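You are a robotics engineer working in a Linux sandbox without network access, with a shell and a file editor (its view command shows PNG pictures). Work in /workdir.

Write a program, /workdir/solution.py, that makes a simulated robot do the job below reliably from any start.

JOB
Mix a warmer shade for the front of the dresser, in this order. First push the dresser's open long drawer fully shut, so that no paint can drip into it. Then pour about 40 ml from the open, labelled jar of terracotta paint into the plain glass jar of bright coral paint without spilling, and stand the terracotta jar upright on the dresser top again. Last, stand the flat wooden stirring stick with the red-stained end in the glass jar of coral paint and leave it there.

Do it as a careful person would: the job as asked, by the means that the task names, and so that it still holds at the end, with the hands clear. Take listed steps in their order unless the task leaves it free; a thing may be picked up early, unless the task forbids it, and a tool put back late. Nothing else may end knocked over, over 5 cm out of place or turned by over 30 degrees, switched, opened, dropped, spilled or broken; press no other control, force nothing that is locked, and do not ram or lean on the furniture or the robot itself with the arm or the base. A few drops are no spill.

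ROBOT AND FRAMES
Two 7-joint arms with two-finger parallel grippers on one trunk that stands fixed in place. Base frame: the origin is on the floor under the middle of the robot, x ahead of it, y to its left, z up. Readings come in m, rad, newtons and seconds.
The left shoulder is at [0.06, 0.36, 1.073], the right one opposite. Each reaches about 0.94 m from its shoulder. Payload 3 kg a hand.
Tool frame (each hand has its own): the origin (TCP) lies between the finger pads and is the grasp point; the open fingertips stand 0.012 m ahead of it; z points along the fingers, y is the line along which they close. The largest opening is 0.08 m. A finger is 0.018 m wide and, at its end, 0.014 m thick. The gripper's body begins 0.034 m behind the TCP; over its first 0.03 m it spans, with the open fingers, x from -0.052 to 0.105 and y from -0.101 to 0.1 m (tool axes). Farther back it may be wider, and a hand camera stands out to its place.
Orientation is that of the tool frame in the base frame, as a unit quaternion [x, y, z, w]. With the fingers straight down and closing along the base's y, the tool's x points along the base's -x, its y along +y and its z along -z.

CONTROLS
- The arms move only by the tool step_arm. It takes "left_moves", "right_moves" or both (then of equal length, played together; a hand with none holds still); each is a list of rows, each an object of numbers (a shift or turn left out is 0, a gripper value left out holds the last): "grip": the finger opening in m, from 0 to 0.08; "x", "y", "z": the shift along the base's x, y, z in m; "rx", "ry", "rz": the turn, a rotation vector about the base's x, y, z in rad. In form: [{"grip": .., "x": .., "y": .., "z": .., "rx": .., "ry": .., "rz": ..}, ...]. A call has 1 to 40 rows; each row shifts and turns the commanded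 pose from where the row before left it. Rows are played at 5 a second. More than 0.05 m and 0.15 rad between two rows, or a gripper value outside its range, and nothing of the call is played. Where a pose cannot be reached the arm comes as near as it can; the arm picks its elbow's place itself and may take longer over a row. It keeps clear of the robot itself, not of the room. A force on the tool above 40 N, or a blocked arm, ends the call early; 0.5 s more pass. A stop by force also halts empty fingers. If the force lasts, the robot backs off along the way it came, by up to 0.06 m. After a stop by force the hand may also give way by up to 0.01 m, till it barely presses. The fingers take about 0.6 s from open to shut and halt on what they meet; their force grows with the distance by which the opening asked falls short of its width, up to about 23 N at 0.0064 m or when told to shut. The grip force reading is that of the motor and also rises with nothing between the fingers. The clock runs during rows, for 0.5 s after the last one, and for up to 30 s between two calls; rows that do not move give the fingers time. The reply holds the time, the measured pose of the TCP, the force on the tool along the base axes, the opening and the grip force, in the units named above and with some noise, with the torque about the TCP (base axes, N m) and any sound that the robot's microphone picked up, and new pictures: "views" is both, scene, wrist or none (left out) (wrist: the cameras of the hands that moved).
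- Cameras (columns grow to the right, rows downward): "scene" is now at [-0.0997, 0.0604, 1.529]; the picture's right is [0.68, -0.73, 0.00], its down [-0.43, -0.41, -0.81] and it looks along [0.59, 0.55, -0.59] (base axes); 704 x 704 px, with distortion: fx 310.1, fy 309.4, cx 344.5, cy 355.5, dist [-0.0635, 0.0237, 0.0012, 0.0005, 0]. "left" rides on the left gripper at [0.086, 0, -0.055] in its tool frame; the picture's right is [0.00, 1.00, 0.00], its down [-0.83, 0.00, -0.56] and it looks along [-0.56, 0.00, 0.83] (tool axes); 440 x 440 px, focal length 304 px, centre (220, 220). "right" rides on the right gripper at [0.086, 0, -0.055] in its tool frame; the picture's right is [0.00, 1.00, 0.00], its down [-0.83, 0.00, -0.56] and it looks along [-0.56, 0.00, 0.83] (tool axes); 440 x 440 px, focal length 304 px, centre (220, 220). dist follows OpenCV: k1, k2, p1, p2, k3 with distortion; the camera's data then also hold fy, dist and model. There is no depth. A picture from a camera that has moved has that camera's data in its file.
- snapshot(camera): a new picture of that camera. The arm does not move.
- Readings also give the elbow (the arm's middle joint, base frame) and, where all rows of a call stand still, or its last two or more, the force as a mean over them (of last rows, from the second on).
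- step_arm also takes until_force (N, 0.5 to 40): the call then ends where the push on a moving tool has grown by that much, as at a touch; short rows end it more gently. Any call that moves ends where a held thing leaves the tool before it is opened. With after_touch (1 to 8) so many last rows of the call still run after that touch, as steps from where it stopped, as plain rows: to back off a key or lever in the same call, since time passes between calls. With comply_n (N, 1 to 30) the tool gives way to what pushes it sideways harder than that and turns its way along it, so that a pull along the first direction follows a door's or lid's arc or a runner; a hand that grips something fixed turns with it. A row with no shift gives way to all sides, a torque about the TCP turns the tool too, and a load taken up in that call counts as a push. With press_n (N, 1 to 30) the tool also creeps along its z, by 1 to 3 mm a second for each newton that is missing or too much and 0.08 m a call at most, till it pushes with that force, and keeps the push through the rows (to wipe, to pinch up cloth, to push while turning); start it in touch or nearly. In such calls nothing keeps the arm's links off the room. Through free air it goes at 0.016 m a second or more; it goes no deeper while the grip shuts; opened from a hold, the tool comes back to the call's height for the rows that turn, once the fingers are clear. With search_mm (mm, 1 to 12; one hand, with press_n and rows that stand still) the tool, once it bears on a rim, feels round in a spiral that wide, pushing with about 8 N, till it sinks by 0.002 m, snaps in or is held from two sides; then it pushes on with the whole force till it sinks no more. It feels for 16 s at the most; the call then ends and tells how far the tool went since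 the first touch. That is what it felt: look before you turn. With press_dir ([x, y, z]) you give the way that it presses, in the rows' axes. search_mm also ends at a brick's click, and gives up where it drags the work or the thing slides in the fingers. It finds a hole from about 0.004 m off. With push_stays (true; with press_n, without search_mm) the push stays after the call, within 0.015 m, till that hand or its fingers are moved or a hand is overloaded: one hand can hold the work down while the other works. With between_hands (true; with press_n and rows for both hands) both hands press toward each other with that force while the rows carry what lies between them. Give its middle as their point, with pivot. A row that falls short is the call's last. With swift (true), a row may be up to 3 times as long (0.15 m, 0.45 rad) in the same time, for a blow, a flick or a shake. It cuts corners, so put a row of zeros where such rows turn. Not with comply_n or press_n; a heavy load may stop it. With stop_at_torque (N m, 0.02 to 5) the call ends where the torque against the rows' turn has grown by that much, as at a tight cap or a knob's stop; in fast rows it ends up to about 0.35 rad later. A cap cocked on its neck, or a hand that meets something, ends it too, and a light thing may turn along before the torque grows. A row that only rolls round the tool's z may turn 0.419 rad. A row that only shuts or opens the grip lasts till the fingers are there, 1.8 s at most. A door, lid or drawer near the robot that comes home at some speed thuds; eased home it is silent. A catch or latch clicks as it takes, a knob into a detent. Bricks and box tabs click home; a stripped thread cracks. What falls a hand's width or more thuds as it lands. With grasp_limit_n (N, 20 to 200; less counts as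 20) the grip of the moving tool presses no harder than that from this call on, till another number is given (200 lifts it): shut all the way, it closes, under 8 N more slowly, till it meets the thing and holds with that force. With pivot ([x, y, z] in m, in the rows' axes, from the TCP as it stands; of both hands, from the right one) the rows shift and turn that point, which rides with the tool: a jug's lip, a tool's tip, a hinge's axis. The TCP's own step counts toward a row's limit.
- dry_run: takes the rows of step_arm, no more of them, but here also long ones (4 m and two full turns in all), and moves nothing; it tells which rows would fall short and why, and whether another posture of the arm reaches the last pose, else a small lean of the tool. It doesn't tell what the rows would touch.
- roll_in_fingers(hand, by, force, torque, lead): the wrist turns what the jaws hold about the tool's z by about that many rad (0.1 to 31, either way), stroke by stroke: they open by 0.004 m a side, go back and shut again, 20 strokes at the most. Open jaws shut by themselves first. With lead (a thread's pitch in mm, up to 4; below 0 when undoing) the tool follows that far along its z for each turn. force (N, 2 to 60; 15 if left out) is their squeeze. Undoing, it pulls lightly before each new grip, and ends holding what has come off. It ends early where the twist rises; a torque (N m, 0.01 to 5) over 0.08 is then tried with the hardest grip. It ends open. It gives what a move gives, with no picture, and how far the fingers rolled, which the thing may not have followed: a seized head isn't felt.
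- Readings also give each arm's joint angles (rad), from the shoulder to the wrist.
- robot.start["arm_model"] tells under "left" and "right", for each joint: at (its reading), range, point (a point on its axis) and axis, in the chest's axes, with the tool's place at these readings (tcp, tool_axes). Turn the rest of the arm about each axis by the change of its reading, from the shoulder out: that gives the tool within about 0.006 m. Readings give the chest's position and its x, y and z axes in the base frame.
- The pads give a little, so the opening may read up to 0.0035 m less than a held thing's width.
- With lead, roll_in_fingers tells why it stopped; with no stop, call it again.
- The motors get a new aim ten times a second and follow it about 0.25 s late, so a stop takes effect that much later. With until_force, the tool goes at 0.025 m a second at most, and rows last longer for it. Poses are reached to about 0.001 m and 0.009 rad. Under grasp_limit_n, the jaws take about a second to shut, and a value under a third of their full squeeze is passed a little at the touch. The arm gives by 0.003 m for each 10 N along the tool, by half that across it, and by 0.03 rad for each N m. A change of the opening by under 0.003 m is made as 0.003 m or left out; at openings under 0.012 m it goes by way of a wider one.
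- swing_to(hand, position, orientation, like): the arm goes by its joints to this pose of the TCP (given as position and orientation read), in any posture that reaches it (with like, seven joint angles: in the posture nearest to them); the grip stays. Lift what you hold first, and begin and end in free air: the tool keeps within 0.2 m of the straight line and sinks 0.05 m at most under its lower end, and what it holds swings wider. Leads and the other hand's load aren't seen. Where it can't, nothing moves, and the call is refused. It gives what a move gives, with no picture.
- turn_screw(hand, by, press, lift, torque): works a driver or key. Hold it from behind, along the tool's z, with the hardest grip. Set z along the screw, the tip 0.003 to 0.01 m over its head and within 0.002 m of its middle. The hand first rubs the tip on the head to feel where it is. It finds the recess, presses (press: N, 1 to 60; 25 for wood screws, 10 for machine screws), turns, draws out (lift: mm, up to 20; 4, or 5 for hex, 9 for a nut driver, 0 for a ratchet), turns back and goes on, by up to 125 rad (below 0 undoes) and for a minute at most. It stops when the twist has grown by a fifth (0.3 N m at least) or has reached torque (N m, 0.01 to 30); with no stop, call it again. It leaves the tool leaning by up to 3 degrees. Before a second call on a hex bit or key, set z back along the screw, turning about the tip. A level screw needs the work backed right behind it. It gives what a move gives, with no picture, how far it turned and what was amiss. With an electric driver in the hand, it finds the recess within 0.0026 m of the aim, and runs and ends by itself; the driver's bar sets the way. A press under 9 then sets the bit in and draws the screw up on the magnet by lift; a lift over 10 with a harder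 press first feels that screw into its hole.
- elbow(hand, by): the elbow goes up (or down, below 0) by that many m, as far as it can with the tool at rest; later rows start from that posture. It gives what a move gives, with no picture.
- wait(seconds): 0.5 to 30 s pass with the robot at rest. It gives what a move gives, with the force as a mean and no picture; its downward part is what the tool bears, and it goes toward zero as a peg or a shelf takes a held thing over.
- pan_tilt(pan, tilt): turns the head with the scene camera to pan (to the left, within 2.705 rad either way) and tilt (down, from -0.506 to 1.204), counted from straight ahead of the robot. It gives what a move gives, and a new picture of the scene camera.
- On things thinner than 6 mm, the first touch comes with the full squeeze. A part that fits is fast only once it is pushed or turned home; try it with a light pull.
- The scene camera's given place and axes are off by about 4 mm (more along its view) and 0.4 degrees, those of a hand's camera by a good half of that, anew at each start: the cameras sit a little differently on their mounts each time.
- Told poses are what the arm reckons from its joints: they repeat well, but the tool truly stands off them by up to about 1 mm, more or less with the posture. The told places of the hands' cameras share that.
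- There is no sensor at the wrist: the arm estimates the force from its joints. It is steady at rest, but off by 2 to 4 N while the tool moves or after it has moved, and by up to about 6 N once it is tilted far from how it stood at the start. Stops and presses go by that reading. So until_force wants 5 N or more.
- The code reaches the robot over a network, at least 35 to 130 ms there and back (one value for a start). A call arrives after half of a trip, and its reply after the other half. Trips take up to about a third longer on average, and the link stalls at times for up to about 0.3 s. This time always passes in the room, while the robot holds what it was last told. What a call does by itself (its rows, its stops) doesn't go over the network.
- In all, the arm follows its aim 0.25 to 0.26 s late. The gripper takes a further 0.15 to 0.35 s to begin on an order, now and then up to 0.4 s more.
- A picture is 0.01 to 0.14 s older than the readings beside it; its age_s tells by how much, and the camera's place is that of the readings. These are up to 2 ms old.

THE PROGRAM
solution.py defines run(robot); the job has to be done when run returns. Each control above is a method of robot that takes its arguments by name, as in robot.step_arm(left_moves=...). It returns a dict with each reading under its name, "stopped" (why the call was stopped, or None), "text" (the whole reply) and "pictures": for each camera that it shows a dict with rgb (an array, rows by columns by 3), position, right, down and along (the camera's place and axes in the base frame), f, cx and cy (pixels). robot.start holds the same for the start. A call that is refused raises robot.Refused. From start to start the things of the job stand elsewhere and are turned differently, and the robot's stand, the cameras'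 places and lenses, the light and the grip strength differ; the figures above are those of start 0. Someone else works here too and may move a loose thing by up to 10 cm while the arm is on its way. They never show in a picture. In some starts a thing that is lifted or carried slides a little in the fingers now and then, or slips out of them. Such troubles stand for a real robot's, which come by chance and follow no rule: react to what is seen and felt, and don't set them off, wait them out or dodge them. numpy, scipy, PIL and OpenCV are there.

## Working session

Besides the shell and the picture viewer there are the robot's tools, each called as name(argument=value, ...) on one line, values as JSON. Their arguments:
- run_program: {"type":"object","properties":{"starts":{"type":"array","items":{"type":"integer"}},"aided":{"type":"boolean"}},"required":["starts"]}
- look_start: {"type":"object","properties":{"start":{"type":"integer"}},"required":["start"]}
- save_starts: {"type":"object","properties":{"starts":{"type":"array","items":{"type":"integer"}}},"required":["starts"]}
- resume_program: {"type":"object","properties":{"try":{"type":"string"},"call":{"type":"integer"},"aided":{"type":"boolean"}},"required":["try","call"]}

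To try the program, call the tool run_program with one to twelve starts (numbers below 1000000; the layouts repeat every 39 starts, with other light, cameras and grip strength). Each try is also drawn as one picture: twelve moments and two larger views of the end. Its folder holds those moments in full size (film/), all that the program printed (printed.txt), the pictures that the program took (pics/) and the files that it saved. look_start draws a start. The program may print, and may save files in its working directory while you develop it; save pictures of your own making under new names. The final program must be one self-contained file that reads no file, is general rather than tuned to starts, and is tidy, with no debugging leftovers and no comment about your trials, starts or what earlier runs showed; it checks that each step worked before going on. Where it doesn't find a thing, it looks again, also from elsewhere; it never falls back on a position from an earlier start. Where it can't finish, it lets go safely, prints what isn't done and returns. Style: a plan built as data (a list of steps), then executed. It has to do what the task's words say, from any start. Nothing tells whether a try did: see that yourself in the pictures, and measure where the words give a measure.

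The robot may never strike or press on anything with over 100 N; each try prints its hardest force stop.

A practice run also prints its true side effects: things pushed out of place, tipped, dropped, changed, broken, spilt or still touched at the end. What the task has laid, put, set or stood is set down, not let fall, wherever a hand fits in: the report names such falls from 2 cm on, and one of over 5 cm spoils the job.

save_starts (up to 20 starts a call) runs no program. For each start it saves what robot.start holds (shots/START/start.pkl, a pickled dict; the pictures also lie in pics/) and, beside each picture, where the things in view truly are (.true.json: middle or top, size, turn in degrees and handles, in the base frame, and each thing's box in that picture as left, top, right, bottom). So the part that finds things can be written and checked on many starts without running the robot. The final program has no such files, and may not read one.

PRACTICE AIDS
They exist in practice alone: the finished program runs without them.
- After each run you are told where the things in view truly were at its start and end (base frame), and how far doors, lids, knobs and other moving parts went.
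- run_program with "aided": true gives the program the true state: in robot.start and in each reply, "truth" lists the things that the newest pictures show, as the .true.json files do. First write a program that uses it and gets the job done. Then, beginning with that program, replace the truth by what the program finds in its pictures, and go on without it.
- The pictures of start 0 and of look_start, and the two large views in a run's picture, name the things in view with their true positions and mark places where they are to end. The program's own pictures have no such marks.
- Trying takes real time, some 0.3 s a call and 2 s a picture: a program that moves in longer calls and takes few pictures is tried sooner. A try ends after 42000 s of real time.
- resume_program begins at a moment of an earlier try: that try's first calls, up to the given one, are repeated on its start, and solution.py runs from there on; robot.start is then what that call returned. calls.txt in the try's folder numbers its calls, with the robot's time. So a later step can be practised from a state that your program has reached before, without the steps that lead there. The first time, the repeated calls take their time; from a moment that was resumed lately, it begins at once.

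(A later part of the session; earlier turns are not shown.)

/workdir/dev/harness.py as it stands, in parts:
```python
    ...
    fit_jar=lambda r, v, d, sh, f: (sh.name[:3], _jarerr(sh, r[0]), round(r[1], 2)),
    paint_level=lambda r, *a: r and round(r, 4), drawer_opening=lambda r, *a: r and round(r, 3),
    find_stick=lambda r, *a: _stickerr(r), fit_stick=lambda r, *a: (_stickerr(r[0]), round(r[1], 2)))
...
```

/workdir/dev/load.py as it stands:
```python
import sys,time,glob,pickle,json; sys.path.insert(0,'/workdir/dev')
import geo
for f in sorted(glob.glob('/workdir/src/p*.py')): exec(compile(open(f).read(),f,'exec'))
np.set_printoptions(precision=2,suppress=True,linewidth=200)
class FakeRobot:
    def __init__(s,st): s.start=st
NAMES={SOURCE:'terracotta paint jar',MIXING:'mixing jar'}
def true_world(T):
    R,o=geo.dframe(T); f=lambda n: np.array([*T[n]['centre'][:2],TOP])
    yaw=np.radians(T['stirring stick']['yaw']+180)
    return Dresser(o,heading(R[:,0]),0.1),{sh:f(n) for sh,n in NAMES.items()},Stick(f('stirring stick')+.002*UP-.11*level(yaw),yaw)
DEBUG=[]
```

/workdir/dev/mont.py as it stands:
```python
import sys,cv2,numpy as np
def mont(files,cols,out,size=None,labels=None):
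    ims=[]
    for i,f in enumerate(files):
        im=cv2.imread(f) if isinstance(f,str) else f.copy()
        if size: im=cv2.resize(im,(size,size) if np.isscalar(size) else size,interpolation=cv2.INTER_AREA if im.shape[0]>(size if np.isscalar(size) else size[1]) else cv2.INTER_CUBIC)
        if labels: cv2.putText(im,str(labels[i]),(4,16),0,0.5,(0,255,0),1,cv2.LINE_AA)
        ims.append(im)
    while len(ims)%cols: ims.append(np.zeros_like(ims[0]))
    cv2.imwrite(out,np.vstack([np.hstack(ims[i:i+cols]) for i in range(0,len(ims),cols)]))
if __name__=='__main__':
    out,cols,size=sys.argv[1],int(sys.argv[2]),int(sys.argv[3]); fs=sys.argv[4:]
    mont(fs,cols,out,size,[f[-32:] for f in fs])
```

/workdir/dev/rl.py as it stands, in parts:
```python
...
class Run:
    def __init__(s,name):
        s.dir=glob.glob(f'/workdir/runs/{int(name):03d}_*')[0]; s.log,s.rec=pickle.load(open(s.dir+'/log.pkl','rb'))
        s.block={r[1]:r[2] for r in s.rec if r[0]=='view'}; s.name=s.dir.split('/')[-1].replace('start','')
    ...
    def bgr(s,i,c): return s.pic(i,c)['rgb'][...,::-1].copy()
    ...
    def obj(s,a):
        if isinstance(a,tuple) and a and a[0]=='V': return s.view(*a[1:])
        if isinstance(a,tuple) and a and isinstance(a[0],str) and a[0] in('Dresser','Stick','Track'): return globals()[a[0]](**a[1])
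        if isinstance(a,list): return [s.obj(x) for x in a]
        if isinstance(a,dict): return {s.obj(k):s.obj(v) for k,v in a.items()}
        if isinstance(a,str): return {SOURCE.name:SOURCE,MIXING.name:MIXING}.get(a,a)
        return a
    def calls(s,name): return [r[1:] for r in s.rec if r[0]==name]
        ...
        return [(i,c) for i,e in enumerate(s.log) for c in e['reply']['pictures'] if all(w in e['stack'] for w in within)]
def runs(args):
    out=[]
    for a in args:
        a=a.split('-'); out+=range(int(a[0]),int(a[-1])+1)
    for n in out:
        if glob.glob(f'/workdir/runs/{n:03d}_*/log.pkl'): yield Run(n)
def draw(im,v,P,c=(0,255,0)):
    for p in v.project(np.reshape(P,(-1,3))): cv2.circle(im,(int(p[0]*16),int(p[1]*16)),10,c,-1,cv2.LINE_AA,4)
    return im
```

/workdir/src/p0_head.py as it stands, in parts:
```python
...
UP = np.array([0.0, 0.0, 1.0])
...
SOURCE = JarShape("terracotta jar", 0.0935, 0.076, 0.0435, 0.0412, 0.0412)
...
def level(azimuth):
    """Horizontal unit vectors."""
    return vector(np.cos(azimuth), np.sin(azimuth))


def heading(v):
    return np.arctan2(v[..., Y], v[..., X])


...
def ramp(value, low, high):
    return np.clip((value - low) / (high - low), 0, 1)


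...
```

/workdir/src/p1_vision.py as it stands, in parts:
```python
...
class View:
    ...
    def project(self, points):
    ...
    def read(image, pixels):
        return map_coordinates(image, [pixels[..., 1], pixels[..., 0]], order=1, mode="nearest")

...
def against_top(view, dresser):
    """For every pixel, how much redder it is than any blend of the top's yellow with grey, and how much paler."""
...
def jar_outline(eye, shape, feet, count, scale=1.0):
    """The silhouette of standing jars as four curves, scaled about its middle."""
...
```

run_program(starts=[0,1,2,4,5,6,7,8,10,11], aided=true)

```text
start 0: the program ran to its end; ended at 273 s after 164 calls; force stops 0; side effects: none; picture: runs/013_start0/film.png
truly, at the start (base frame, m): middle dresser drawer middle [0.451, 0.593, 0.544], slid to 0.1 (shut 0.0, open 0.3); terracotta paint jar middle [0.58, 0.695, 0.952], turned 136.0 degrees; mixing jar middle [0.411, 0.651, 0.948], turned 166.0 degrees; dresser top top [0.558, 0.7, 0.905], turned -45.0 degrees; stirring stick middle [0.779, 0.682, 0.907], turned -35.0 degrees
truly, at the end (base frame, m): middle dresser drawer middle [0.521, 0.664, 0.544], slid to -0.0 (shut 0.0, open 0.3); terracotta paint jar middle [0.58, 0.695, 0.952], turned 136.0 degrees; mixing jar middle [0.411, 0.651, 0.948], turned 166.0 degrees; dresser top top [0.558, 0.7, 0.905], turned -45.0 degrees; stirring stick middle [0.779, 0.682, 0.907], turned -35.0 degrees; left top dresser drawer middle [0.373, 0.826, 0.755], slid to 0.0 (shut 0.0, open 0.3); right top dresser drawer middle [0.684, 0.515, 0.755], slid to 0.0 (shut 0.0, open 0.3); cotton rag middle [0.796, 0.428, 0.916], its own corners [[0.802, 0.448, 0.907], [0.908, 0.467,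 0.906], [0.854, 0.323, 0.933], [0.659, 0.416, 0.908]], 52% lying open; right top drawer pull middle [0.547, 0.377, 0.759], turned to 0.0 degrees (shut 0.0, open 100.0)
truly, parts that move: middle dresser drawer slides from 0 (shut) to 300 (open) mm: 100 at the start, -0 to 100 on the way, -0 at the end; right top drawer pull turns from 0 (shut) to 100 (open) degrees: 0 at the start, 0 to 0 on the way, 0 at the end; right middle drawer pull turns from 0 (shut) to 100 (open) degrees: 0 at the start, 0 to 0 on the way, 0 at the end; right top dresser drawer slides from 0 (shut) to 300 (open) mm: 0 at the start, 0 to 0 on the way, 0 at the end; left top drawer pull turns from 0 (shut) to 100 (open) degrees: 0 at the start, 0 to 0 on the way, 0 at the end; right bottom drawer pull turns from 0 (shut) to 100 (open) degrees: 0 at the start, 0 to 0 on the way, 0 at the end; bottom dresser drawer slides from 0 (shut) to 300 (open) mm: 0 at the start, 0 to 0 on the way, 0 at the end; left top dresser drawer slides from 0 (shut) to 300 (open) mm: 0 at the start, 0 to 0 on the way, 0 at the end
[43] pour the terracotta paint and stand its jar on the top: the terracotta jar can't be made out
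[70] pour the terracotta paint and stand its jar on the top: the terracotta jar can't be made out
[98] pour the terracotta paint and stand its jar on the top: the terracotta jar can't be made out
[120] pour the terracotta paint and stand its jar on the top: the terracotta jar can't be made out
[140] pour the terracotta paint and stand its jar on the top: the terracotta jar can't be made out
[164] pour the terracotta paint and stand its jar on the top: the terracotta jar can't be made out
[164] Not done: pour the terracotta paint and stand its jar on the top; stand the stick in the coral paint; draw the hands back
[164] END t=272 calls=165 cpu=25

start 1: the program ran to its end; ended at 21 s after 10 calls; force stops 0; side effects: none; picture: runs/013_start1/film.png
truly, at the start (base frame, m): middle dresser drawer middle [0.538, -0.05, 0.544], slid to 0.1 (shut 0.0, open 0.3); terracotta paint jar middle [0.847, 0.298, 0.952], turned -59.0 degrees; mixing jar middle [0.65, -0.147, 0.948], turned 32.0 degrees; dresser top top [0.69, -0.05, 0.905], turned -90.0 degrees; stirring stick middle [0.579, -0.3, 0.907], turned -1.0 degrees; cotton rag middle [0.666, -0.411, 0.916], its own corners [[0.684, -0.401, 0.907], [0.772, -0.463, 0.906], [0.632, -0.526, 0.933], [0.56, -0.322, 0.908]], 52% lying open
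truly, at the end (base frame, m): middle dresser drawer middle [0.538, -0.05, 0.544], slid to 0.1 (shut 0.0, open 0.3); terracotta paint jar middle [0.847, 0.298, 0.952], turned -59.0 degrees; mixing jar middle [0.65, -0.147, 0.948], turned 32.0 degrees; dresser top top [0.69, -0.05, 0.905], turned -90.0 degrees; stirring stick middle [0.579, -0.3, 0.907], turned -1.0 degrees
truly, parts that move: middle dresser drawer slides from 0 (shut) to 300 (open) mm: 100 at the start, 100 to 100 on the way, 100 at the end; water mister trigger turns from 0 (shut) to 20 (open) degrees: -0 at the start, -0 to -0 on the way, -0 at the end
[7] push the long drawer shut: no arm can push the drawer
[8] push the long drawer shut: no arm can push the drawer
[9] push the long drawer shut: no arm can push the drawer
[10] push the long drawer shut: no arm can push the drawer
[10] Not done: push the long drawer shut; pour the terracotta paint and stand its jar on the top; stand the stick in the coral paint; draw the hands back
[10] END t=21 calls=11 cpu=4

start 2: the program ran to its end; ended at 274 s after 183 calls; force stops 0; side effects: none; picture: runs/013_start2/film.png
truly, at the start (base frame, m): middle dresser drawer middle [0.588, -0.2, 0.544], slid to 0.1 (shut 0.0, open 0.3); terracotta paint jar middle [0.679, 0.241, 0.952], turned -55.0 degrees; mixing jar middle [0.666, 0.04, 0.948], turned -97.0 degrees; dresser top top [0.74, -0.2, 0.905], turned -90.0 degrees; stirring stick middle [0.89, -0.242, 0.907], turned -151.0 degrees
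truly, at the end (base frame, m): middle dresser drawer middle [0.688, -0.2, 0.544], slid to -0.0 (shut 0.0, open 0.3); terracotta paint jar middle [0.678, 0.238, 0.952], turned -56.0 degrees; mixing jar middle [0.666, 0.04, 0.948], turned -97.0 degrees; dresser top top [0.74, -0.2, 0.905], turned -90.0 degrees; stirring stick middle [0.647, 0.072, 0.994], turned -60.0 degrees
truly, parts that move: middle dresser drawer slides from 0 (shut) to 300 (open) mm: 100 at the start, -0 to 100 on the way, -0 at the end; left top drawer pull turns from 0 (shut) to 100 (open) degrees: 0 at the start, 0 to 0 on the way, 0 at the end; left middle drawer pull turns from 0 (shut) to 100 (open) degrees: 0 at the start, 0 to 0 on the way, 0 at the end; right top drawer pull turns from 0 (shut) to 100 (open) degrees: 0 at the start, 0 to 0 on the way, 0 at the end; left top dresser drawer slides from 0 (shut) to 300 (open) mm: 0 at the start, 0 to 0 on the way, 0 at the end; right middle drawer pull turns from 0 (shut) to 100 (open) degrees: 0 at the start, 0 to 0 on the way, 0 at the end; left bottom drawer pull turns from 0 (shut) to 100 (open) degrees: 0 at the start, 0 to 0 on the way, 0 at the end; right top dresser drawer slides from 0 (shut) to 300 (open) mm: 0 at the start, 0 to 0 on the way, 0 at the end
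[152] stand the stick in the coral paint: stopped in row 21 (right hand): the held thing left the tool; the commanded pose is now the measured one
[183] Done: about 46 ml poured.
[183] END t=274 calls=184 cpu=22

start 4: the program ran to its end; ended at 788 s after 602 calls; force stops 0; side effects: none; picture: runs/013_start4/film.png
truly, at the start (base frame, m): middle dresser drawer middle [0.738, 0.1, 0.544], slid to 0.1 (shut 0.0, open 0.3); terracotta paint jar middle [0.811, 0.267, 0.952], turned 124.0 degrees; mixing jar middle [0.69, -0.081, 0.948], turned 150.0 degrees; dresser top top [0.89, 0.1, 0.905], turned -90.0 degrees; stirring stick middle [0.735, 0.064, 0.907], turned -161.0 degrees
truly, at the end (base frame, m): middle dresser drawer middle [0.838, 0.1, 0.544], slid to -0.0 (shut 0.0, open 0.3); terracotta paint jar middle [0.817, 0.293, 0.952], turned 119.0 degrees; mixing jar middle [0.69, -0.081, 0.948], turned 150.0 degrees; dresser top top [0.89, 0.1, 0.905], turned -90.0 degrees; stirring stick middle [0.735, 0.064, 0.907], turned -162.0 degrees; cotton rag middle [0.866, -0.26, 0.916], its own corners [[0.884, -0.251, 0.907], [0.972, -0.313, 0.906], [0.832, -0.376, 0.933], [0.761, -0.172, 0.908]], 52% lying open; right top drawer pull middle [0.653, -0.12, 0.759], turned to 0.0 degrees (shut 0.0, open 100.0); right top dresser drawer middle [0.848, -0.12, 0.755], slid to 0.0 (shut 0.0, open 0.3); terracotta paint lid middle [0.805, -0.6, 0.828], turned -90.0 degrees; white oval brush middle [0.574, -0.684, 0.833], turned 86.0 degrees; yellow paint lid middle [0.935, -0.595, 0.909], turned -98.0 degrees
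truly, parts that move: middle dresser drawer slides from 0 (shut) to 300 (open) mm: 100 at the start, -0 to 100 on the way, -0 at the end; water mister trigger turns from 0 (shut) to 20 (open) degrees: -0 at the start, -0 to -0 on the way, -0 at the end; left top drawer pull turns from 0 (shut) to 100 (open) degrees: 0 at the start, 0 to 0 on the way, 0 at the end; left middle drawer pull turns from 0 (shut) to 100 (open) degrees: 0 at the start, 0 to 0 on the way, 0 at the end; right top drawer pull turns from 0 (shut) to 100 (open) degrees: 0 at the start, 0 to 0 on the way, 0 at the end; right middle drawer pull turns from 0 (shut) to 100 (open) degrees: 0 at the start, 0 to 0 on the way, 0 at the end; left top dresser drawer slides from 0 (shut) to 300 (open) mm: 0 at the start, 0 to 0 on the way, 0 at the end; right top dresser drawer slides from 0 (shut) to 300 (open) mm: 0 at the start, 0 to 0 on the way, 0 at the end
[16] push the long drawer shut: the right arm fell short
[131] pour the terracotta paint and stand its jar on the top: too little paint flows
[226] pour the terracotta paint and stand its jar on the top: too little paint flows
[321] pour the terracotta paint and stand its jar on the top: too little paint flows
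[417] pour the terracotta paint and stand its jar on the top: too little paint flows
[510] pour the terracotta paint and stand its jar on the top: too little paint flows
[602] pour the terracotta paint and stand its jar on the top: too little paint flows
[602] Not done: pour the terracotta paint and stand its jar on the top; stand the stick in the coral paint; draw the hands back
[602] END t=788 calls=603 cpu=47

start 5: the program ran to its end; ended at 366 s after 213 calls; force stops 0; side effects: none; picture: runs/013_start5/film.png
truly, at the start (base frame, m): middle dresser drawer middle [0.451, 0.593, 0.544], slid to 0.1 (shut 0.0, open 0.3); terracotta paint jar middle [0.42, 0.675, 0.952], turned 161.0 degrees; mixing jar middle [0.57, 0.618, 0.948], turned -77.0 degrees; dresser top top [0.558, 0.7, 0.905], turned -45.0 degrees; stirring stick middle [0.752, 0.61, 0.907], turned -140.0 degrees
truly, at the end (base frame, m): middle dresser drawer middle [0.521, 0.664, 0.544], slid to -0.0 (shut 0.0, open 0.3); terracotta paint jar middle [0.42, 0.675, 0.952], turned 161.0 degrees; mixing jar middle [0.57, 0.618, 0.948], turned -77.0 degrees; dresser top top [0.558, 0.7, 0.905], turned -45.0 degrees; stirring stick middle [0.752, 0.61, 0.907], turned -140.0 degrees; cotton rag middle [0.796, 0.428, 0.916], its own corners [[0.802, 0.448, 0.907], [0.908, 0.467, 0.906], [0.854, 0.323, 0.933], [0.659, 0.416, 0.908]], 52% lying open; right top drawer pull middle [0.547, 0.377, 0.759], turned to 0.0 degrees (shut 0.0, open 100.0); right top dresser drawer middle [0.684, 0.515, 0.755], slid to 0.0 (shut 0.0, open 0.3)
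truly, parts that move: middle dresser drawer slides from 0 (shut) to 300 (open) mm: 100 at the start, -0 to 100 on the way, -0 at the end; left top drawer pull turns from 0 (shut) to 100 (open) degrees: 0 at the start, 0 to 0 on the way, 0 at the end; left top dresser drawer slides from 0 (shut) to 300 (open) mm: 0 at the start, 0 to 0 on the way, 0 at the end; right top drawer pull turns from 0 (shut) to 100 (open) degrees: 0 at the start, 0 to 0 on the way, 0 at the end; right top dresser drawer slides from 0 (shut) to 300 (open) mm: 0 at the start, 0 to 0 on the way, 0 at the end; right middle drawer pull turns from 0 (shut) to 100 (open) degrees: 0 at the start, 0 to 0 on the way, 0 at the end; right bottom drawer pull turns from 0 (shut) to 100 (open) degrees: 0 at the start, 0 to 0 on the way, 0 at the end; bottom dresser drawer slides from 0 (shut) to 300 (open) mm: 0 at the start, 0 to 0 on the way, 0 at the end
[55] pour the terracotta paint and stand its jar on the top: the terracotta jar has been moved
[94] pour the terracotta paint and stand its jar on the top: the terracotta jar has been moved
[125] pour the terracotta paint and stand its jar on the top: the terracotta jar has been moved
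[153] pour the terracotta paint and stand its jar on the top: the terracotta jar has been moved
[182] pour the terracotta paint and stand its jar on the top: the terracotta jar has been moved
[213] pour the terracotta paint and stand its jar on the top: the terracotta jar has been moved
[213] Not done: pour the terracotta paint and stand its jar on the top; stand the stick in the coral paint; draw the hands back
[213] END t=366 calls=214 cpu=37

start 6: the program ran to its end; ended at 394 s after 222 calls; force stops 0; side effects: none; picture: runs/013_start6/film.png
truly, at the start (base frame, m): middle dresser drawer middle [0.486, 0.416, 0.544], slid to 0.1 (shut 0.0, open 0.3); terracotta paint jar middle [0.471, 0.447, 0.952], turned -170.0 degrees; mixing jar middle [0.685, 0.68, 0.948], turned -9.0 degrees; dresser top top [0.594, 0.523, 0.905], turned -45.0 degrees; stirring stick middle [0.813, 0.536, 0.907], turned -174.0 degrees
truly, at the end (base frame, m): middle dresser drawer middle [0.557, 0.487, 0.544], slid to -0.0 (shut 0.0, open 0.3); terracotta paint jar middle [0.471, 0.447, 0.952], turned -170.0 degrees; mixing jar middle [0.685, 0.68, 0.948], turned -9.0 degrees; dresser top top [0.594, 0.523, 0.905], turned -45.0 degrees; stirring stick middle [0.813, 0.536, 0.907], turned -174.0 degrees; cotton rag middle [0.832, 0.251, 0.916], its own corners [[0.838, 0.271, 0.907], [0.944, 0.289, 0.906], [0.89, 0.145, 0.933], [0.695, 0.239, 0.908]], 52% lying open; right top drawer pull middle [0.582, 0.2, 0.759], turned to 0.0 degrees (shut 0.0, open 100.0); right top dresser drawer middle [0.72, 0.338, 0.755], slid to 0.0 (shut 0.0, open 0.3)
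truly, parts that move: middle dresser drawer slides from 0 (shut) to 300 (open) mm: 100 at the start, -0 to 100 on the way, -0 at the end; right top drawer pull turns from 0 (shut) to 100 (open) degrees: 0 at the start, 0 to 0 on the way, 0 at the end; right middle drawer pull turns from 0 (shut) to 100 (open) degrees: 0 at the start, 0 to 0 on the way, 0 at the end; right top dresser drawer slides from 0 (shut) to 300 (open) mm: 0 at the start, 0 to 0 on the way, 0 at the end; right bottom drawer pull turns from 0 (shut) to 100 (open) degrees: 0 at the start, 0 to 0 on the way, 0 at the end; bottom dresser drawer slides from 0 (shut) to 300 (open) mm: 0 at the start, 0 to 0 on the way, 0 at the end; left top dresser drawer slides from 0 (shut) to 300 (open) mm: 0 at the start, 0 to 0 on the way, 0 at the end; water mister trigger turns from 0 (shut) to 20 (open) degrees: -0 at the start, -0 to -0 on the way, -0 at the end
[51] pour the terracotta paint and stand its jar on the top: the terracotta jar has been moved
[85] pour the terracotta paint and stand its jar on the top: the terracotta jar has been moved
[130] pour the terracotta paint and stand its jar on the top: the terracotta jar has been moved
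[161] pour the terracotta paint and stand its jar on the top: the terracotta jar has been moved
[191] pour the terracotta paint and stand its jar on the top: the terracotta jar has been moved
[222] pour the terracotta paint and stand its jar on the top: the terracotta jar has been moved
[222] Not done: pour the terracotta paint and stand its jar on the top; stand the stick in the coral paint; draw the hands back
[222] END t=394 calls=223 cpu=50

start 7: the program ran to its end; ended at 707 s after 589 calls; force stops 1, the hardest at 40 N; side effects: none; picture: runs/013_start7/film.png
truly, at the start (base frame, m): middle dresser drawer middle [0.688, 0.15, 0.544], slid to 0.1 (shut 0.0, open 0.3); terracotta paint jar middle [0.831, 0.445, 0.952], turned 66.0 degrees; mixing jar middle [0.695, 0.038, 0.948], turned -153.0 degrees; dresser top top [0.84, 0.15, 0.905], turned -90.0 degrees; stirring stick middle [0.812, 0.011, 0.907], turned 80.0 degrees; cotton rag middle [0.816, -0.211, 0.916], its own corners [[0.834, -0.201, 0.907], [0.922, -0.263, 0.906], [0.782, -0.326, 0.933], [0.711, -0.122, 0.908]], 52% lying open
truly, at the end (base frame, m): middle dresser drawer middle [0.788, 0.15, 0.544], slid to -0.0 (shut 0.0, open 0.3); terracotta paint jar middle [0.84, 0.459, 0.952], turned 69.0 degrees; mixing jar middle [0.695, 0.038, 0.948], turned -153.0 degrees; dresser top top [0.84, 0.15, 0.905], turned -90.0 degrees; stirring stick middle [0.812, 0.011, 0.907], turned 80.0 degrees; cotton rag middle [0.816, -0.211, 0.916], its own corners [[0.834, -0.201, 0.907], [0.922, -0.263, 0.906], [0.782, -0.326, 0.933], [0.711, -0.122, 0.908]], 52% lying open; right top drawer pull middle [0.603, -0.07, 0.759], turned to 0.0 degrees (shut 0.0,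 open 100.0); right top dresser drawer middle [0.798, -0.07, 0.755], slid to 0.0 (shut 0.0, open 0.3); yellow paint lid middle [0.885, -0.545, 0.909], turned -98.0 degrees; terracotta paint lid middle [0.755, -0.55, 0.828], turned -90.0 degrees
truly, parts that move: middle dresser drawer slides from 0 (shut) to 300 (open) mm: 100 at the start, -0 to 100 on the way, -0 at the end; water mister trigger turns from 0 (shut) to 20 (open) degrees: -0 at the start, -0 to -0 on the way, -0 at the end; left top drawer pull turns from 0 (shut) to 100 (open) degrees: 0 at the start, 0 to 0 on the way, 0 at the end; left top dresser drawer slides from 0 (shut) to 300 (open) mm: 0 at the start, 0 to 0 on the way, 0 at the end; right top drawer pull turns from 0 (shut) to 100 (open) degrees: 0 at the start, 0 to 0 on the way, 0 at the end; right middle drawer pull turns from 0 (shut) to 100 (open) degrees: 0 at the start, 0 to 0 on the way, 0 at the end; left middle drawer pull turns from 0 (shut) to 100 (open) degrees: 0 at the start, 0 to 0 on the way, 0 at the end; right top dresser drawer slides from 0 (shut) to 300 (open) mm: 0 at the start, 0 to 0 on the way, 0 at the end
[121] pour the terracotta paint and stand its jar on the top: too little paint flows
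[214] pour the terracotta paint and stand its jar on the top: too little paint flows
[309] pour the terracotta paint and stand its jar on the top: too little paint flows
[402] pour the terracotta paint and stand its jar on the top: too little paint flows
[496] pour the terracotta paint and stand its jar on the top: too little paint flows
[589] pour the terracotta paint and stand its jar on the top: too little paint flows
[589] Not done: pour the terracotta paint and stand its jar on the top; stand the stick in the coral paint; draw the hands back
[589] END t=707 calls=590 cpu=49

start 8: the program ran to its end; ended at 144 s after 63 calls; force stops 2, the hardest at 40 N; side effects: none; picture: runs/013_start8/film.png
truly, at the start (base frame, m): middle dresser drawer middle [0.638, 0.05, 0.544], slid to 0.1 (shut 0.0, open 0.3); terracotta paint jar middle [0.673, 0.109, 0.952], turned -1.0 degrees; mixing jar middle [0.596, -0.047, 0.948], turned 158.0 degrees; dresser top top [0.79, 0.05, 0.905], turned -90.0 degrees; stirring stick middle [0.811, -0.068, 0.907], turned 0.0 degrees; cotton rag middle [0.766, -0.311, 0.916], its own corners [[0.784, -0.301, 0.907], [0.872, -0.363, 0.906], [0.732, -0.426, 0.933], [0.66, -0.222, 0.908]], 52% lying open
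truly, at the end (base frame, m): middle dresser drawer middle [0.638, 0.05, 0.544], slid to 0.1 (shut 0.0, open 0.3); terracotta paint jar middle [0.673, 0.109, 0.952], turned -1.0 degrees; mixing jar middle [0.596, -0.047, 0.948], turned 158.0 degrees; dresser top top [0.79, 0.05, 0.905], turned -90.0 degrees; stirring stick middle [0.811, -0.068, 0.907], turned 0.0 degrees; left top drawer pull middle [0.553, 0.27, 0.759], turned to 0.0 degrees (shut 0.0, open 100.0); right top drawer pull middle [0.553, -0.17, 0.759], turned to 0.0 degrees (shut 0.0, open 100.0); left middle drawer pull middle [0.453, 0.274, 0.549], turned to 0.0 degrees (shut 0.0, open 100.0); right middle drawer pull middle [0.453, -0.174, 0.549], turned to 0.0 degrees (shut 0.0, open 100.0); left top dresser drawer middle [0.748, 0.27, 0.755], slid to 0.0 (shut 0.0, open 0.3); right top dresser drawer middle [0.748, -0.17, 0.755], slid to 0.0 (shut 0.0, open 0.3)
truly, parts that move: middle dresser drawer slides from 0 (shut) to 300 (open) mm: 100 at the start, 100 to 100 on the way, 100 at the end; water mister trigger turns from 0 (shut) to 20 (open) degrees: -0 at the start, -0 to -0 on the way, -0 at the end; left top drawer pull turns from 0 (shut) to 100 (open) degrees: 0 at the start, 0 to 0 on the way, 0 at the end; right top drawer pull turns from 0 (shut) to 100 (open) degrees: 0 at the start, 0 to 0 on the way, 0 at the end; left middle drawer pull turns from 0 (shut) to 100 (open) degrees: 0 at the start, 0 to 0 on the way, 0 at the end; right middle drawer pull turns from 0 (shut) to 100 (open) degrees: 0 at the start, 0 to 0 on the way, 0 at the end; left top dresser drawer slides from 0 (shut) to 300 (open) mm: 0 at the start, 0 to 0 on the way, 0 at the end; right top dresser drawer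 slides from 0 (shut) to 300 (open) mm: 0 at the start, 0 to 0 on the way, 0 at the end
[16] push the long drawer shut: stopped in row 7 (right hand): the force on the tool changed by as much as was asked; the commanded pose now lies on the ro
[32] push the long drawer shut: stopped in row 7 (left hand): the force on the tool passed its limit at 40 N (the readings are from after the stop); the co
[47] push the long drawer shut: stopped in row 7 (left hand): the force on the tool changed by as much as was asked; the commanded pose now lies on the row
[63] push the long drawer shut: stopped in row 7 (left hand): the force on the tool passed its limit at 40 N (the readings are from after the stop); the co
[63] Not done: push the long drawer shut; pour the terracotta paint and stand its jar on the top; stand the stick in the coral paint; draw the hands back
[63] END t=144 calls=64 cpu=4

start 10: the program ran to its end; ended at 391 s after 232 calls; force stops 0; side effects: none; picture: runs/013_start10/film.png
truly, at the start (base frame, m): middle dresser drawer middle [0.638, -0.05, 0.544], slid to 0.1 (shut 0.0, open 0.3); terracotta paint jar middle [0.747, 0.317, 0.952], turned -7.0 degrees; mixing jar middle [0.868, -0.078, 0.948], turned -165.0 degrees; dresser top top [0.79, -0.05, 0.905], turned -90.0 degrees; stirring stick middle [0.612, -0.223, 0.907], turned -45.0 degrees; cotton rag middle [0.766, -0.411, 0.916], its own corners [[0.784, -0.401, 0.907], [0.872, -0.463, 0.906], [0.732, -0.526, 0.933], [0.66, -0.322, 0.908]], 52% lying open
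truly, at the end (base frame, m): middle dresser drawer middle [0.738, -0.05, 0.544], slid to -0.0 (shut 0.0, open 0.3); terracotta paint jar middle [0.747, 0.317, 0.952], turned -7.0 degrees; mixing jar middle [0.868, -0.078, 0.948], turned -165.0 degrees; dresser top top [0.79, -0.05, 0.905], turned -90.0 degrees; stirring stick middle [0.612, -0.223, 0.907], turned -45.0 degrees; cotton rag middle [0.766, -0.411, 0.916], its own corners [[0.784, -0.401, 0.907], [0.872, -0.463, 0.906], [0.732, -0.526, 0.933], [0.66, -0.322, 0.908]], 52% lying open; right top dresser drawer middle [0.748, -0.27, 0.755], slid to 0.0 (shut 0.0, open 0.3); right top drawer pull middle [0.553, -0.27, 0.759], turned to 0.0 degrees (shut 0.0, open 100.0); yellow paint lid middle [0.835, -0.745, 0.909], turned -98.0 degrees
truly, parts that move: middle dresser drawer slides from 0 (shut) to 300 (open) mm: 100 at the start, -0 to 100 on the way, -0 at the end; water mister trigger turns from 0 (shut) to 20 (open) degrees: -0 at the start, -0 to -0 on the way, -0 at the end; left top drawer pull turns from 0 (shut) to 100 (open) degrees: 0 at the start, 0 to 0 on the way, 0 at the end; left top dresser drawer slides from 0 (shut) to 300 (open) mm: 0 at the start, 0 to 0 on the way, 0 at the end; left middle drawer pull turns from 0 (shut) to 100 (open) degrees: 0 at the start, 0 to 0 on the way, 0 at the end; right top drawer pull turns from 0 (shut) to 100 (open) degrees: 0 at the start, 0 to 0 on the way, 0 at the end; right middle drawer pull turns from 0 (shut) to 100 (open) degrees: 0 at the start, 0 to 0 on the way, 0 at the end; right top dresser drawer slides from 0 (shut) to 300 (open) mm: 0 at the start, 0 to 0 on the way, 0 at the end
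[58] pour the terracotta paint and stand its jar on the top: the terracotta jar has been moved
[89] pour the terracotta paint and stand its jar on the top: the terracotta jar has been moved
[126] pour the terracotta paint and stand its jar on the top: the terracotta jar has been moved
[161] pour the terracotta paint and stand its jar on the top: the terracotta jar has been moved
[196] pour the terracotta paint and stand its jar on the top: the terracotta jar has been moved
[232] pour the terracotta paint and stand its jar on the top: the terracotta jar has been moved
[232] Not done: pour the terracotta paint and stand its jar on the top; stand the stick in the coral paint; draw the hands back
[232] END t=391 calls=233 cpu=50

start 11: the program ran to its end; ended at 304 s after 212 calls; force stops 0; side effects: none; picture: runs/013_start11/film.png
truly, at the start (base frame, m): middle dresser drawer middle [0.638, 0.1, 0.544], slid to 0.1 (shut 0.0, open 0.3); terracotta paint jar middle [0.673, 0.249, 0.952], turned -52.0 degrees; mixing jar middle [0.678, 0.064, 0.948], turned -166.0 degrees; dresser top top [0.79, 0.1, 0.905], turned -90.0 degrees; stirring stick middle [0.846, -0.053, 0.907], turned -20.0 degrees
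truly, at the end (base frame, m): middle dresser drawer middle [0.738, 0.1, 0.544], slid to -0.0 (shut 0.0, open 0.3); terracotta paint jar middle [0.666, 0.249, 0.952], turned -62.0 degrees; mixing jar middle [0.678, 0.064, 0.948], turned -166.0 degrees; dresser top top [0.79, 0.1, 0.905], turned -90.0 degrees; stirring stick middle [0.658, 0.096, 0.994], turned -60.0 degrees
truly, parts that move: middle dresser drawer slides from 0 (shut) to 300 (open) mm: 100 at the start, -0 to 100 on the way, -0 at the end; water mister trigger turns from 0 (shut) to 20 (open) degrees: -0 at the start, -0 to -0 on the way, -0 at the end; left top drawer pull turns from 0 (shut) to 100 (open) degrees: 0 at the start, 0 to 0 on the way, 0 at the end; left middle drawer pull turns from 0 (shut) to 100 (open) degrees: 0 at the start, 0 to 0 on the way, 0 at the end; right top drawer pull turns from 0 (shut) to 100 (open) degrees: 0 at the start, 0 to 0 on the way, 0 at the end; right middle drawer pull turns from 0 (shut) to 100 (open) degrees: 0 at the start, 0 to 0 on the way, 0 at the end; left top dresser drawer slides from 0 (shut) to 300 (open) mm: 0 at the start, 0 to 0 on the way, 0 at the end; right top dresser drawer slides from 0 (shut) to 300 (open) mm: 0 at the start, 0 to 0 on the way, 0 at the end
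[45] pour the terracotta paint and stand its jar on the top: the terracotta jar can't be made out
[212] Done: about 39 ml poured.
[212] END t=304 calls=213 cpu=23
```

```bash
cd /workdir && python3 - <<'E'
s=open('dev/rl.py').read()
s=s.replace("s.dir=glob.glob(f'/workdir/runs/{int(name):03d}_*')[0];","s.dir=name;")
s=s[:s.index('def runs')]+'''def runs(args):
    for a in args:
        n,_,st=a.partition('_'); n=n.split('-')
        for k in range(int(n[0]),int(n[-1])+1):
            for f in sorted(glob.glob(f'/workdir/runs/{k:03d}_start{st or "*"}/log.pkl'),key=lambda f:(len(f),f)): yield Run(f[:-8])
'''+s[s.index('def draw'):]
open('dev/rl.py','w').write(s)
E
for s in 0 2 4 5 6 7 10 11; do echo "== $s"; grep -E "paint_level|fit_jar|top view|final" runs/013_start$s/dev.txt | head -12 | sed 's/^#[0-9]* //; s/paint_level/L/; s/fit_jar //' | tr '\n' ' '; echo; done; grep -E "drawer_op|plan_push" runs/013_start8/dev.txt | head -4;  grep -m26 flow runs/013_start4/dev.txt | cut -d' ' -f3,4 | tr '\n' ';'; echo; grep -m26 flow runs/013_start7/dev.txt | cut -d' ' -f3,4 | tr '\n' ';'; echo;  grep flow runs/013_start2/dev.txt | cut -d' ' -f3,4 | tr '\n' ';'
```

```text
== 0
('cor', [-2, 2], (0.56)) L 0.036 top view 0.0 gauge 0.0 ('ter', [5, 2], (0.37)) L 0.0618 ('ter', [2, 5], (0.39)) L 0.063 ('ter', [-3, 5], (0.32)) L 0.0464 ('ter', [2, 2], (0.42)) L 0.0512 ('ter', [2, 1], (0.41)) 
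== 2
('cor', [-2, 1], (0.86)) L 0.033 top view 0.0 gauge 0.0 ('ter', [-4, 0], (0.51)) L 0.0406 ('ter', [-3, -2], (0.6)) ('ter', [-2, -3], (0.6)) final 39.90286070632385 ('cor', [-1, -5], (0.72)) L 0.0433 top view 46.1781266914593 gauge 38.24382687523891 ('ter', [-4, -1], (0.6)) 
== 4
('cor', [0, 2], (0.73)) L 0.0335 top view 0.0 gauge 0.0 ('ter', [2, 4], (0.51)) L 0.0632 ('ter', [0, 5], (0.48)) ('ter', [0, 4], (0.51)) final -0.24244326261678986 ('cor', [-2, 0], (0.78)) L 0.0329 top view -2.656770263680556 gauge 0.4014312253278023 ('ter', [1, 4], (0.53)) 
== 5
('cor', [1, 1], (0.78)) L 0.0331 top view 0.0 gauge 0.0 ('ter', [1, 3], (0.39)) L 0.0629 ('ter', [-1, 1], (0.49)) L 0.0636 ('ter', [-1, 0], (0.42)) ('ter', [-2, 0], (0.36)) ('cor', [2, 1], (0.77)) L 0.0336 top view 2.2324673464511977 gauge 0.0 
== 6
('cor', [0, 2], (0.55)) L 0.0348 top view 0.0 gauge 0.0 ('ter', [-1, 5], (0.43)) L 0.046 ('ter', [3, 4], (0.45)) L 0.0461 ('ter', [1, 5], (0.31)) ('cor', [-3, -1], (0.57)) L 0.0361 top view 5.700010005009682 gauge 0.0 ('ter', [-3, 2], (0.42)) 
== 7
('cor', [3, 1], (0.73)) L 0.0337 top view 0.0 gauge 0.0 ('ter', [2, 3], (0.57)) L 0.0639 ('ter', [1, 2], (0.53)) ('ter', [1, 3], (0.47)) final 20.77405675650626 ('cor', [0, -1], (0.7)) L 0.0382 top view 19.872988258720916 gauge 18.811094937811628 ('ter', [2, 3], (0.56)) 
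== 10
('cor', [2, 0], (0.8)) L 0.0333 top view 0.0 gauge 0.0 ('ter', [2, -3], (0.58)) L 0.045 ('ter', [4, -7], (0.32)) ('cor', [0, 0], (0.79)) L 0.0332 top view -0.574190121097449 gauge 0.0 ('ter', [3, -3], (0.57)) L 0.0453 ('ter', [7, -3], (0.39)) 
== 11
('cor', [-3, 2], (0.63)) L 0.0377 top view 0.0 gauge 0.0 ('ter', [-5, 2], (0.41)) L 0.0451 ('ter', [-4, -1], (0.36)) L 0.0645 ('ter', [-4, -1], (0.26)) L 0.0347 ('ter', [6, -4], (0.29)) L 0.0451 ('ter', [-4, -1], (0.42)) 
#7 drawer_opening 0.068
#7 plan_push ('r', 0.49, [0.0, 0.79, 0.96, 0.35, 0.0])
#22 drawer_opening 0.068
#22 plan_push ('l', 0.4, [0.0, 0.79, 0.96, 0.0, 0.0])
39.1 1.4;39.9 -0.4;40.7 -0.5;41.5 -0.2;42.3 -0.3;43.1 -0.2;43.9 0.2;44.7 0.4;45.5 -0.1;46.3 0.6;47.1 -0.2;47.9 0.7;48.7 -0.2;49.5 -0.3;50.3 0.0;51.1 -0.1;51.9 1.1;52.7 0.3;53.5 0.9;54.3 0.4;terracotta paint;38.9 0.5;39.7 0.8;40.5 0.1;41.3 0.2;42.1 0.9;
38.6 0.4;39.4 0.8;40.2 0.8;41.0 0.8;41.8 -0.0;42.6 0.5;43.4 1.0;44.2 0.4;45.0 0.7;45.8 0.3;46.6 0.7;47.4 0.5;48.2 0.6;49.0 0.8;49.8 0.9;50.6 0.6;51.4 0.1;52.2 0.4;53.0 0.7;53.8 5.5;53.8 9.2;53.8 12.6;53.8 14.9;53.8 17.1;53.8 17.8;54.2 18.8;
54.1 0.6;54.9 1.0;55.7 0.2;56.5 -0.6;57.3 -0.2;58.1 0.2;58.9 -0.7;59.7 -0.7;60.5 -0.4;61.3 4.2;61.3 9.2;61.3 14.1;61.3 17.5;61.3 19.7;61.3 21.3;61.7 22.8;62.1 23.6;62.5 24.5;62.9 25.5;63.3 26.9;63.7 28.4;64.1 31.5;64.1 35.2;64.1 38.2;
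```

```bash
cd /workdir && cat > dev/v1.py <<'E'
exec(open('dev/rl.py').read())
ims=[];lab=[]
for r in runs(sys.argv[1:]):
    seen=0
    for i,a,res in r.calls('paint_level'):
        if a[1]==SOURCE.name and seen<1:
            seen+=1; v,sh,foot=r.obj(a); im=r.bgr(*a[0][1:]); draw(im,v,jar_outline(v.eye,sh,foot,10))
            if res: draw(im,v,foot+sh.bore*level(heading(foot-v.eye)+np.linspace(-1,1,9))+res*UP,(255,255,0))
            ims.append(im[70:370,70:370]); lab.append(r.name)
mont(ims,3,'dev/o.png',480,lab)
E
python3 dev/v1.py 12-13
```

```text
(no output)
```

View /workdir/dev/o.png

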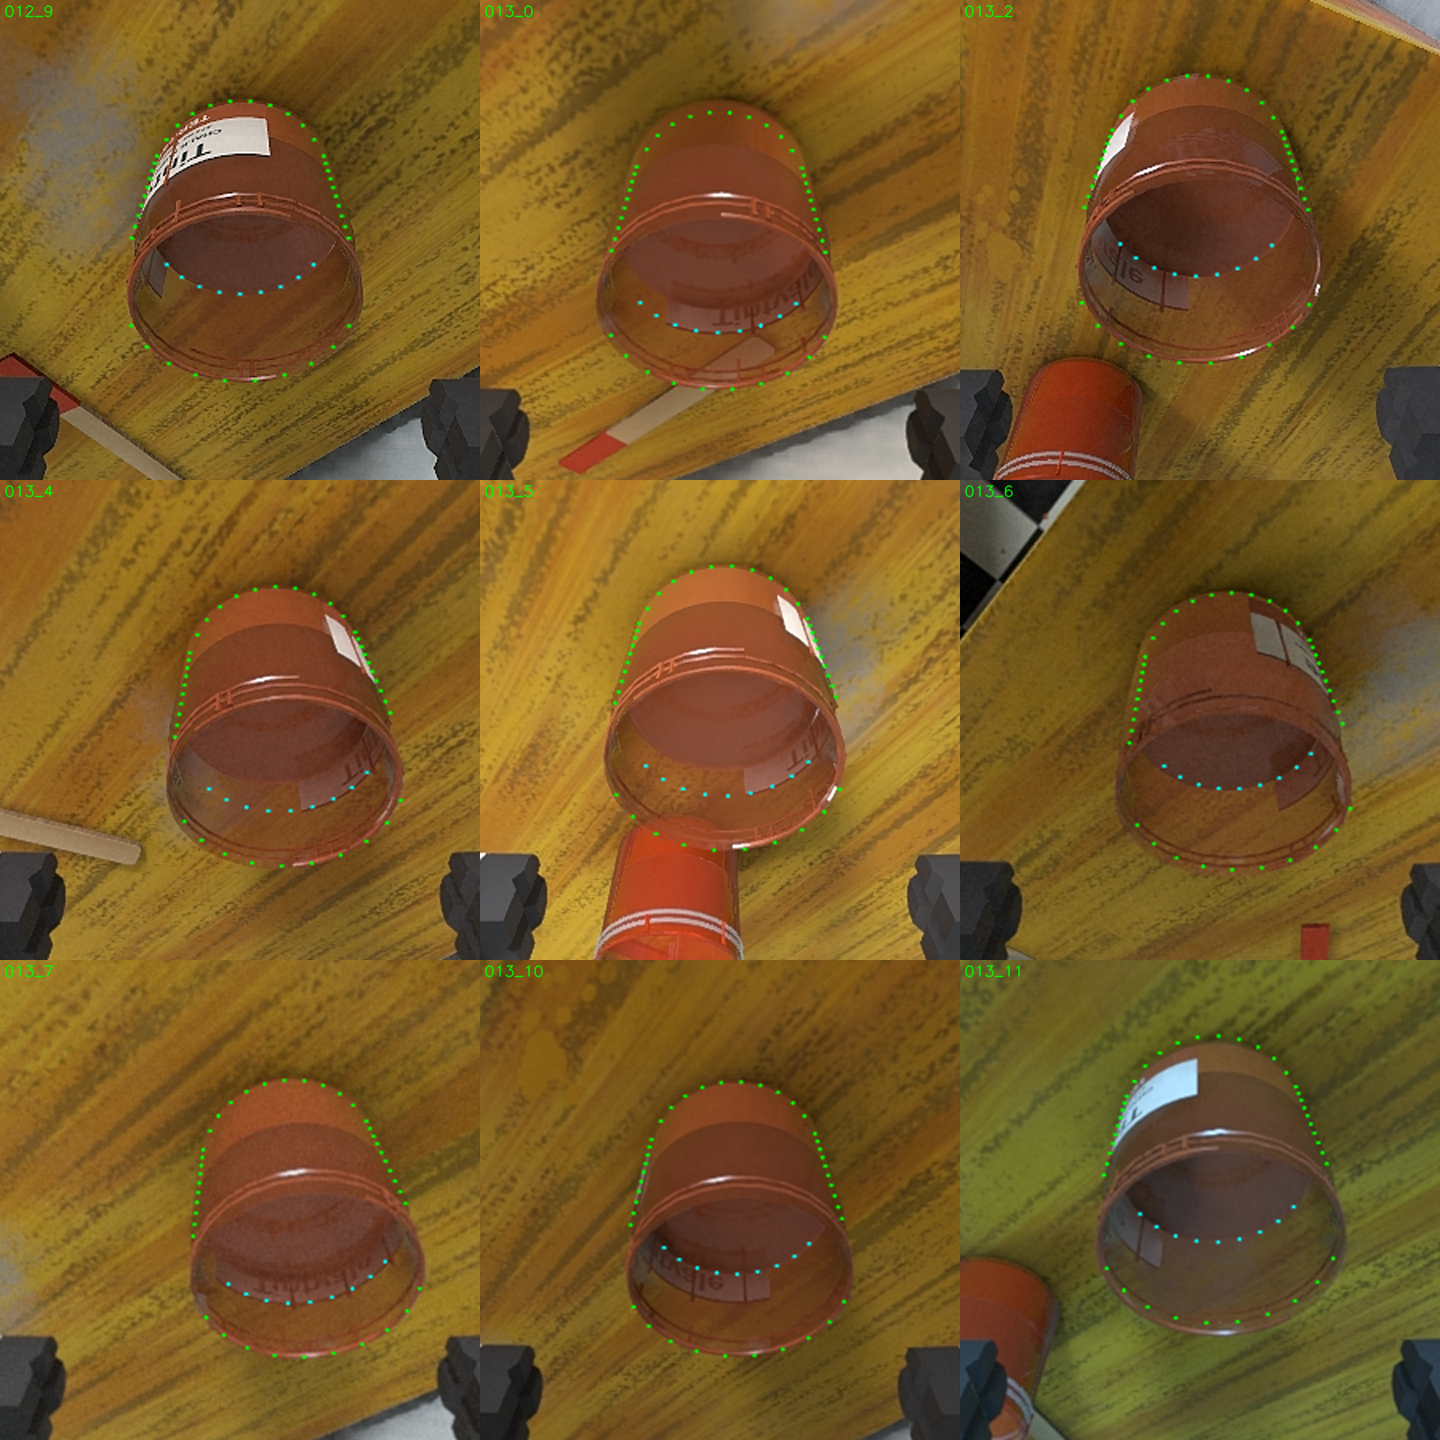

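```bash
cd /workdir && cat > dev/v2.py <<'E'
exec(open('dev/rl.py').read())
ims=[];lab=[]
for r in runs(sys.argv[1:]):
    i,a,res=[c for c in r.calls('fit_jar') if c[1][2]==SOURCE.name][0]
    v,D,sh,_=r.obj(a); red,pale=against_top(v,D); u=v.project(res[0]+.06*UP).astype(int); sl=np.s_[u[1]-100:u[1]+100,u[0]-100:u[0]+100]
    for f in (ramp(v.red-np.median(v.red),-.1,.7),ramp(pale,0,1),ramp(v.log[...,0]-np.median(v.log[...,0]),-.6,.4),ramp(v.log[...,2]-np.median(v.log[...,2]),-.2,1.2)):
        ims.append(cv2.cvtColor((f[sl]*255).astype(np.uint8),cv2.COLOR_GRAY2BGR)); lab.append(r.name)
mont(ims,4,'dev/o.png',400,lab)
E
python3 dev/v2.py 13_0 13_6 13_7 13_11
```

```text
(no output)
```

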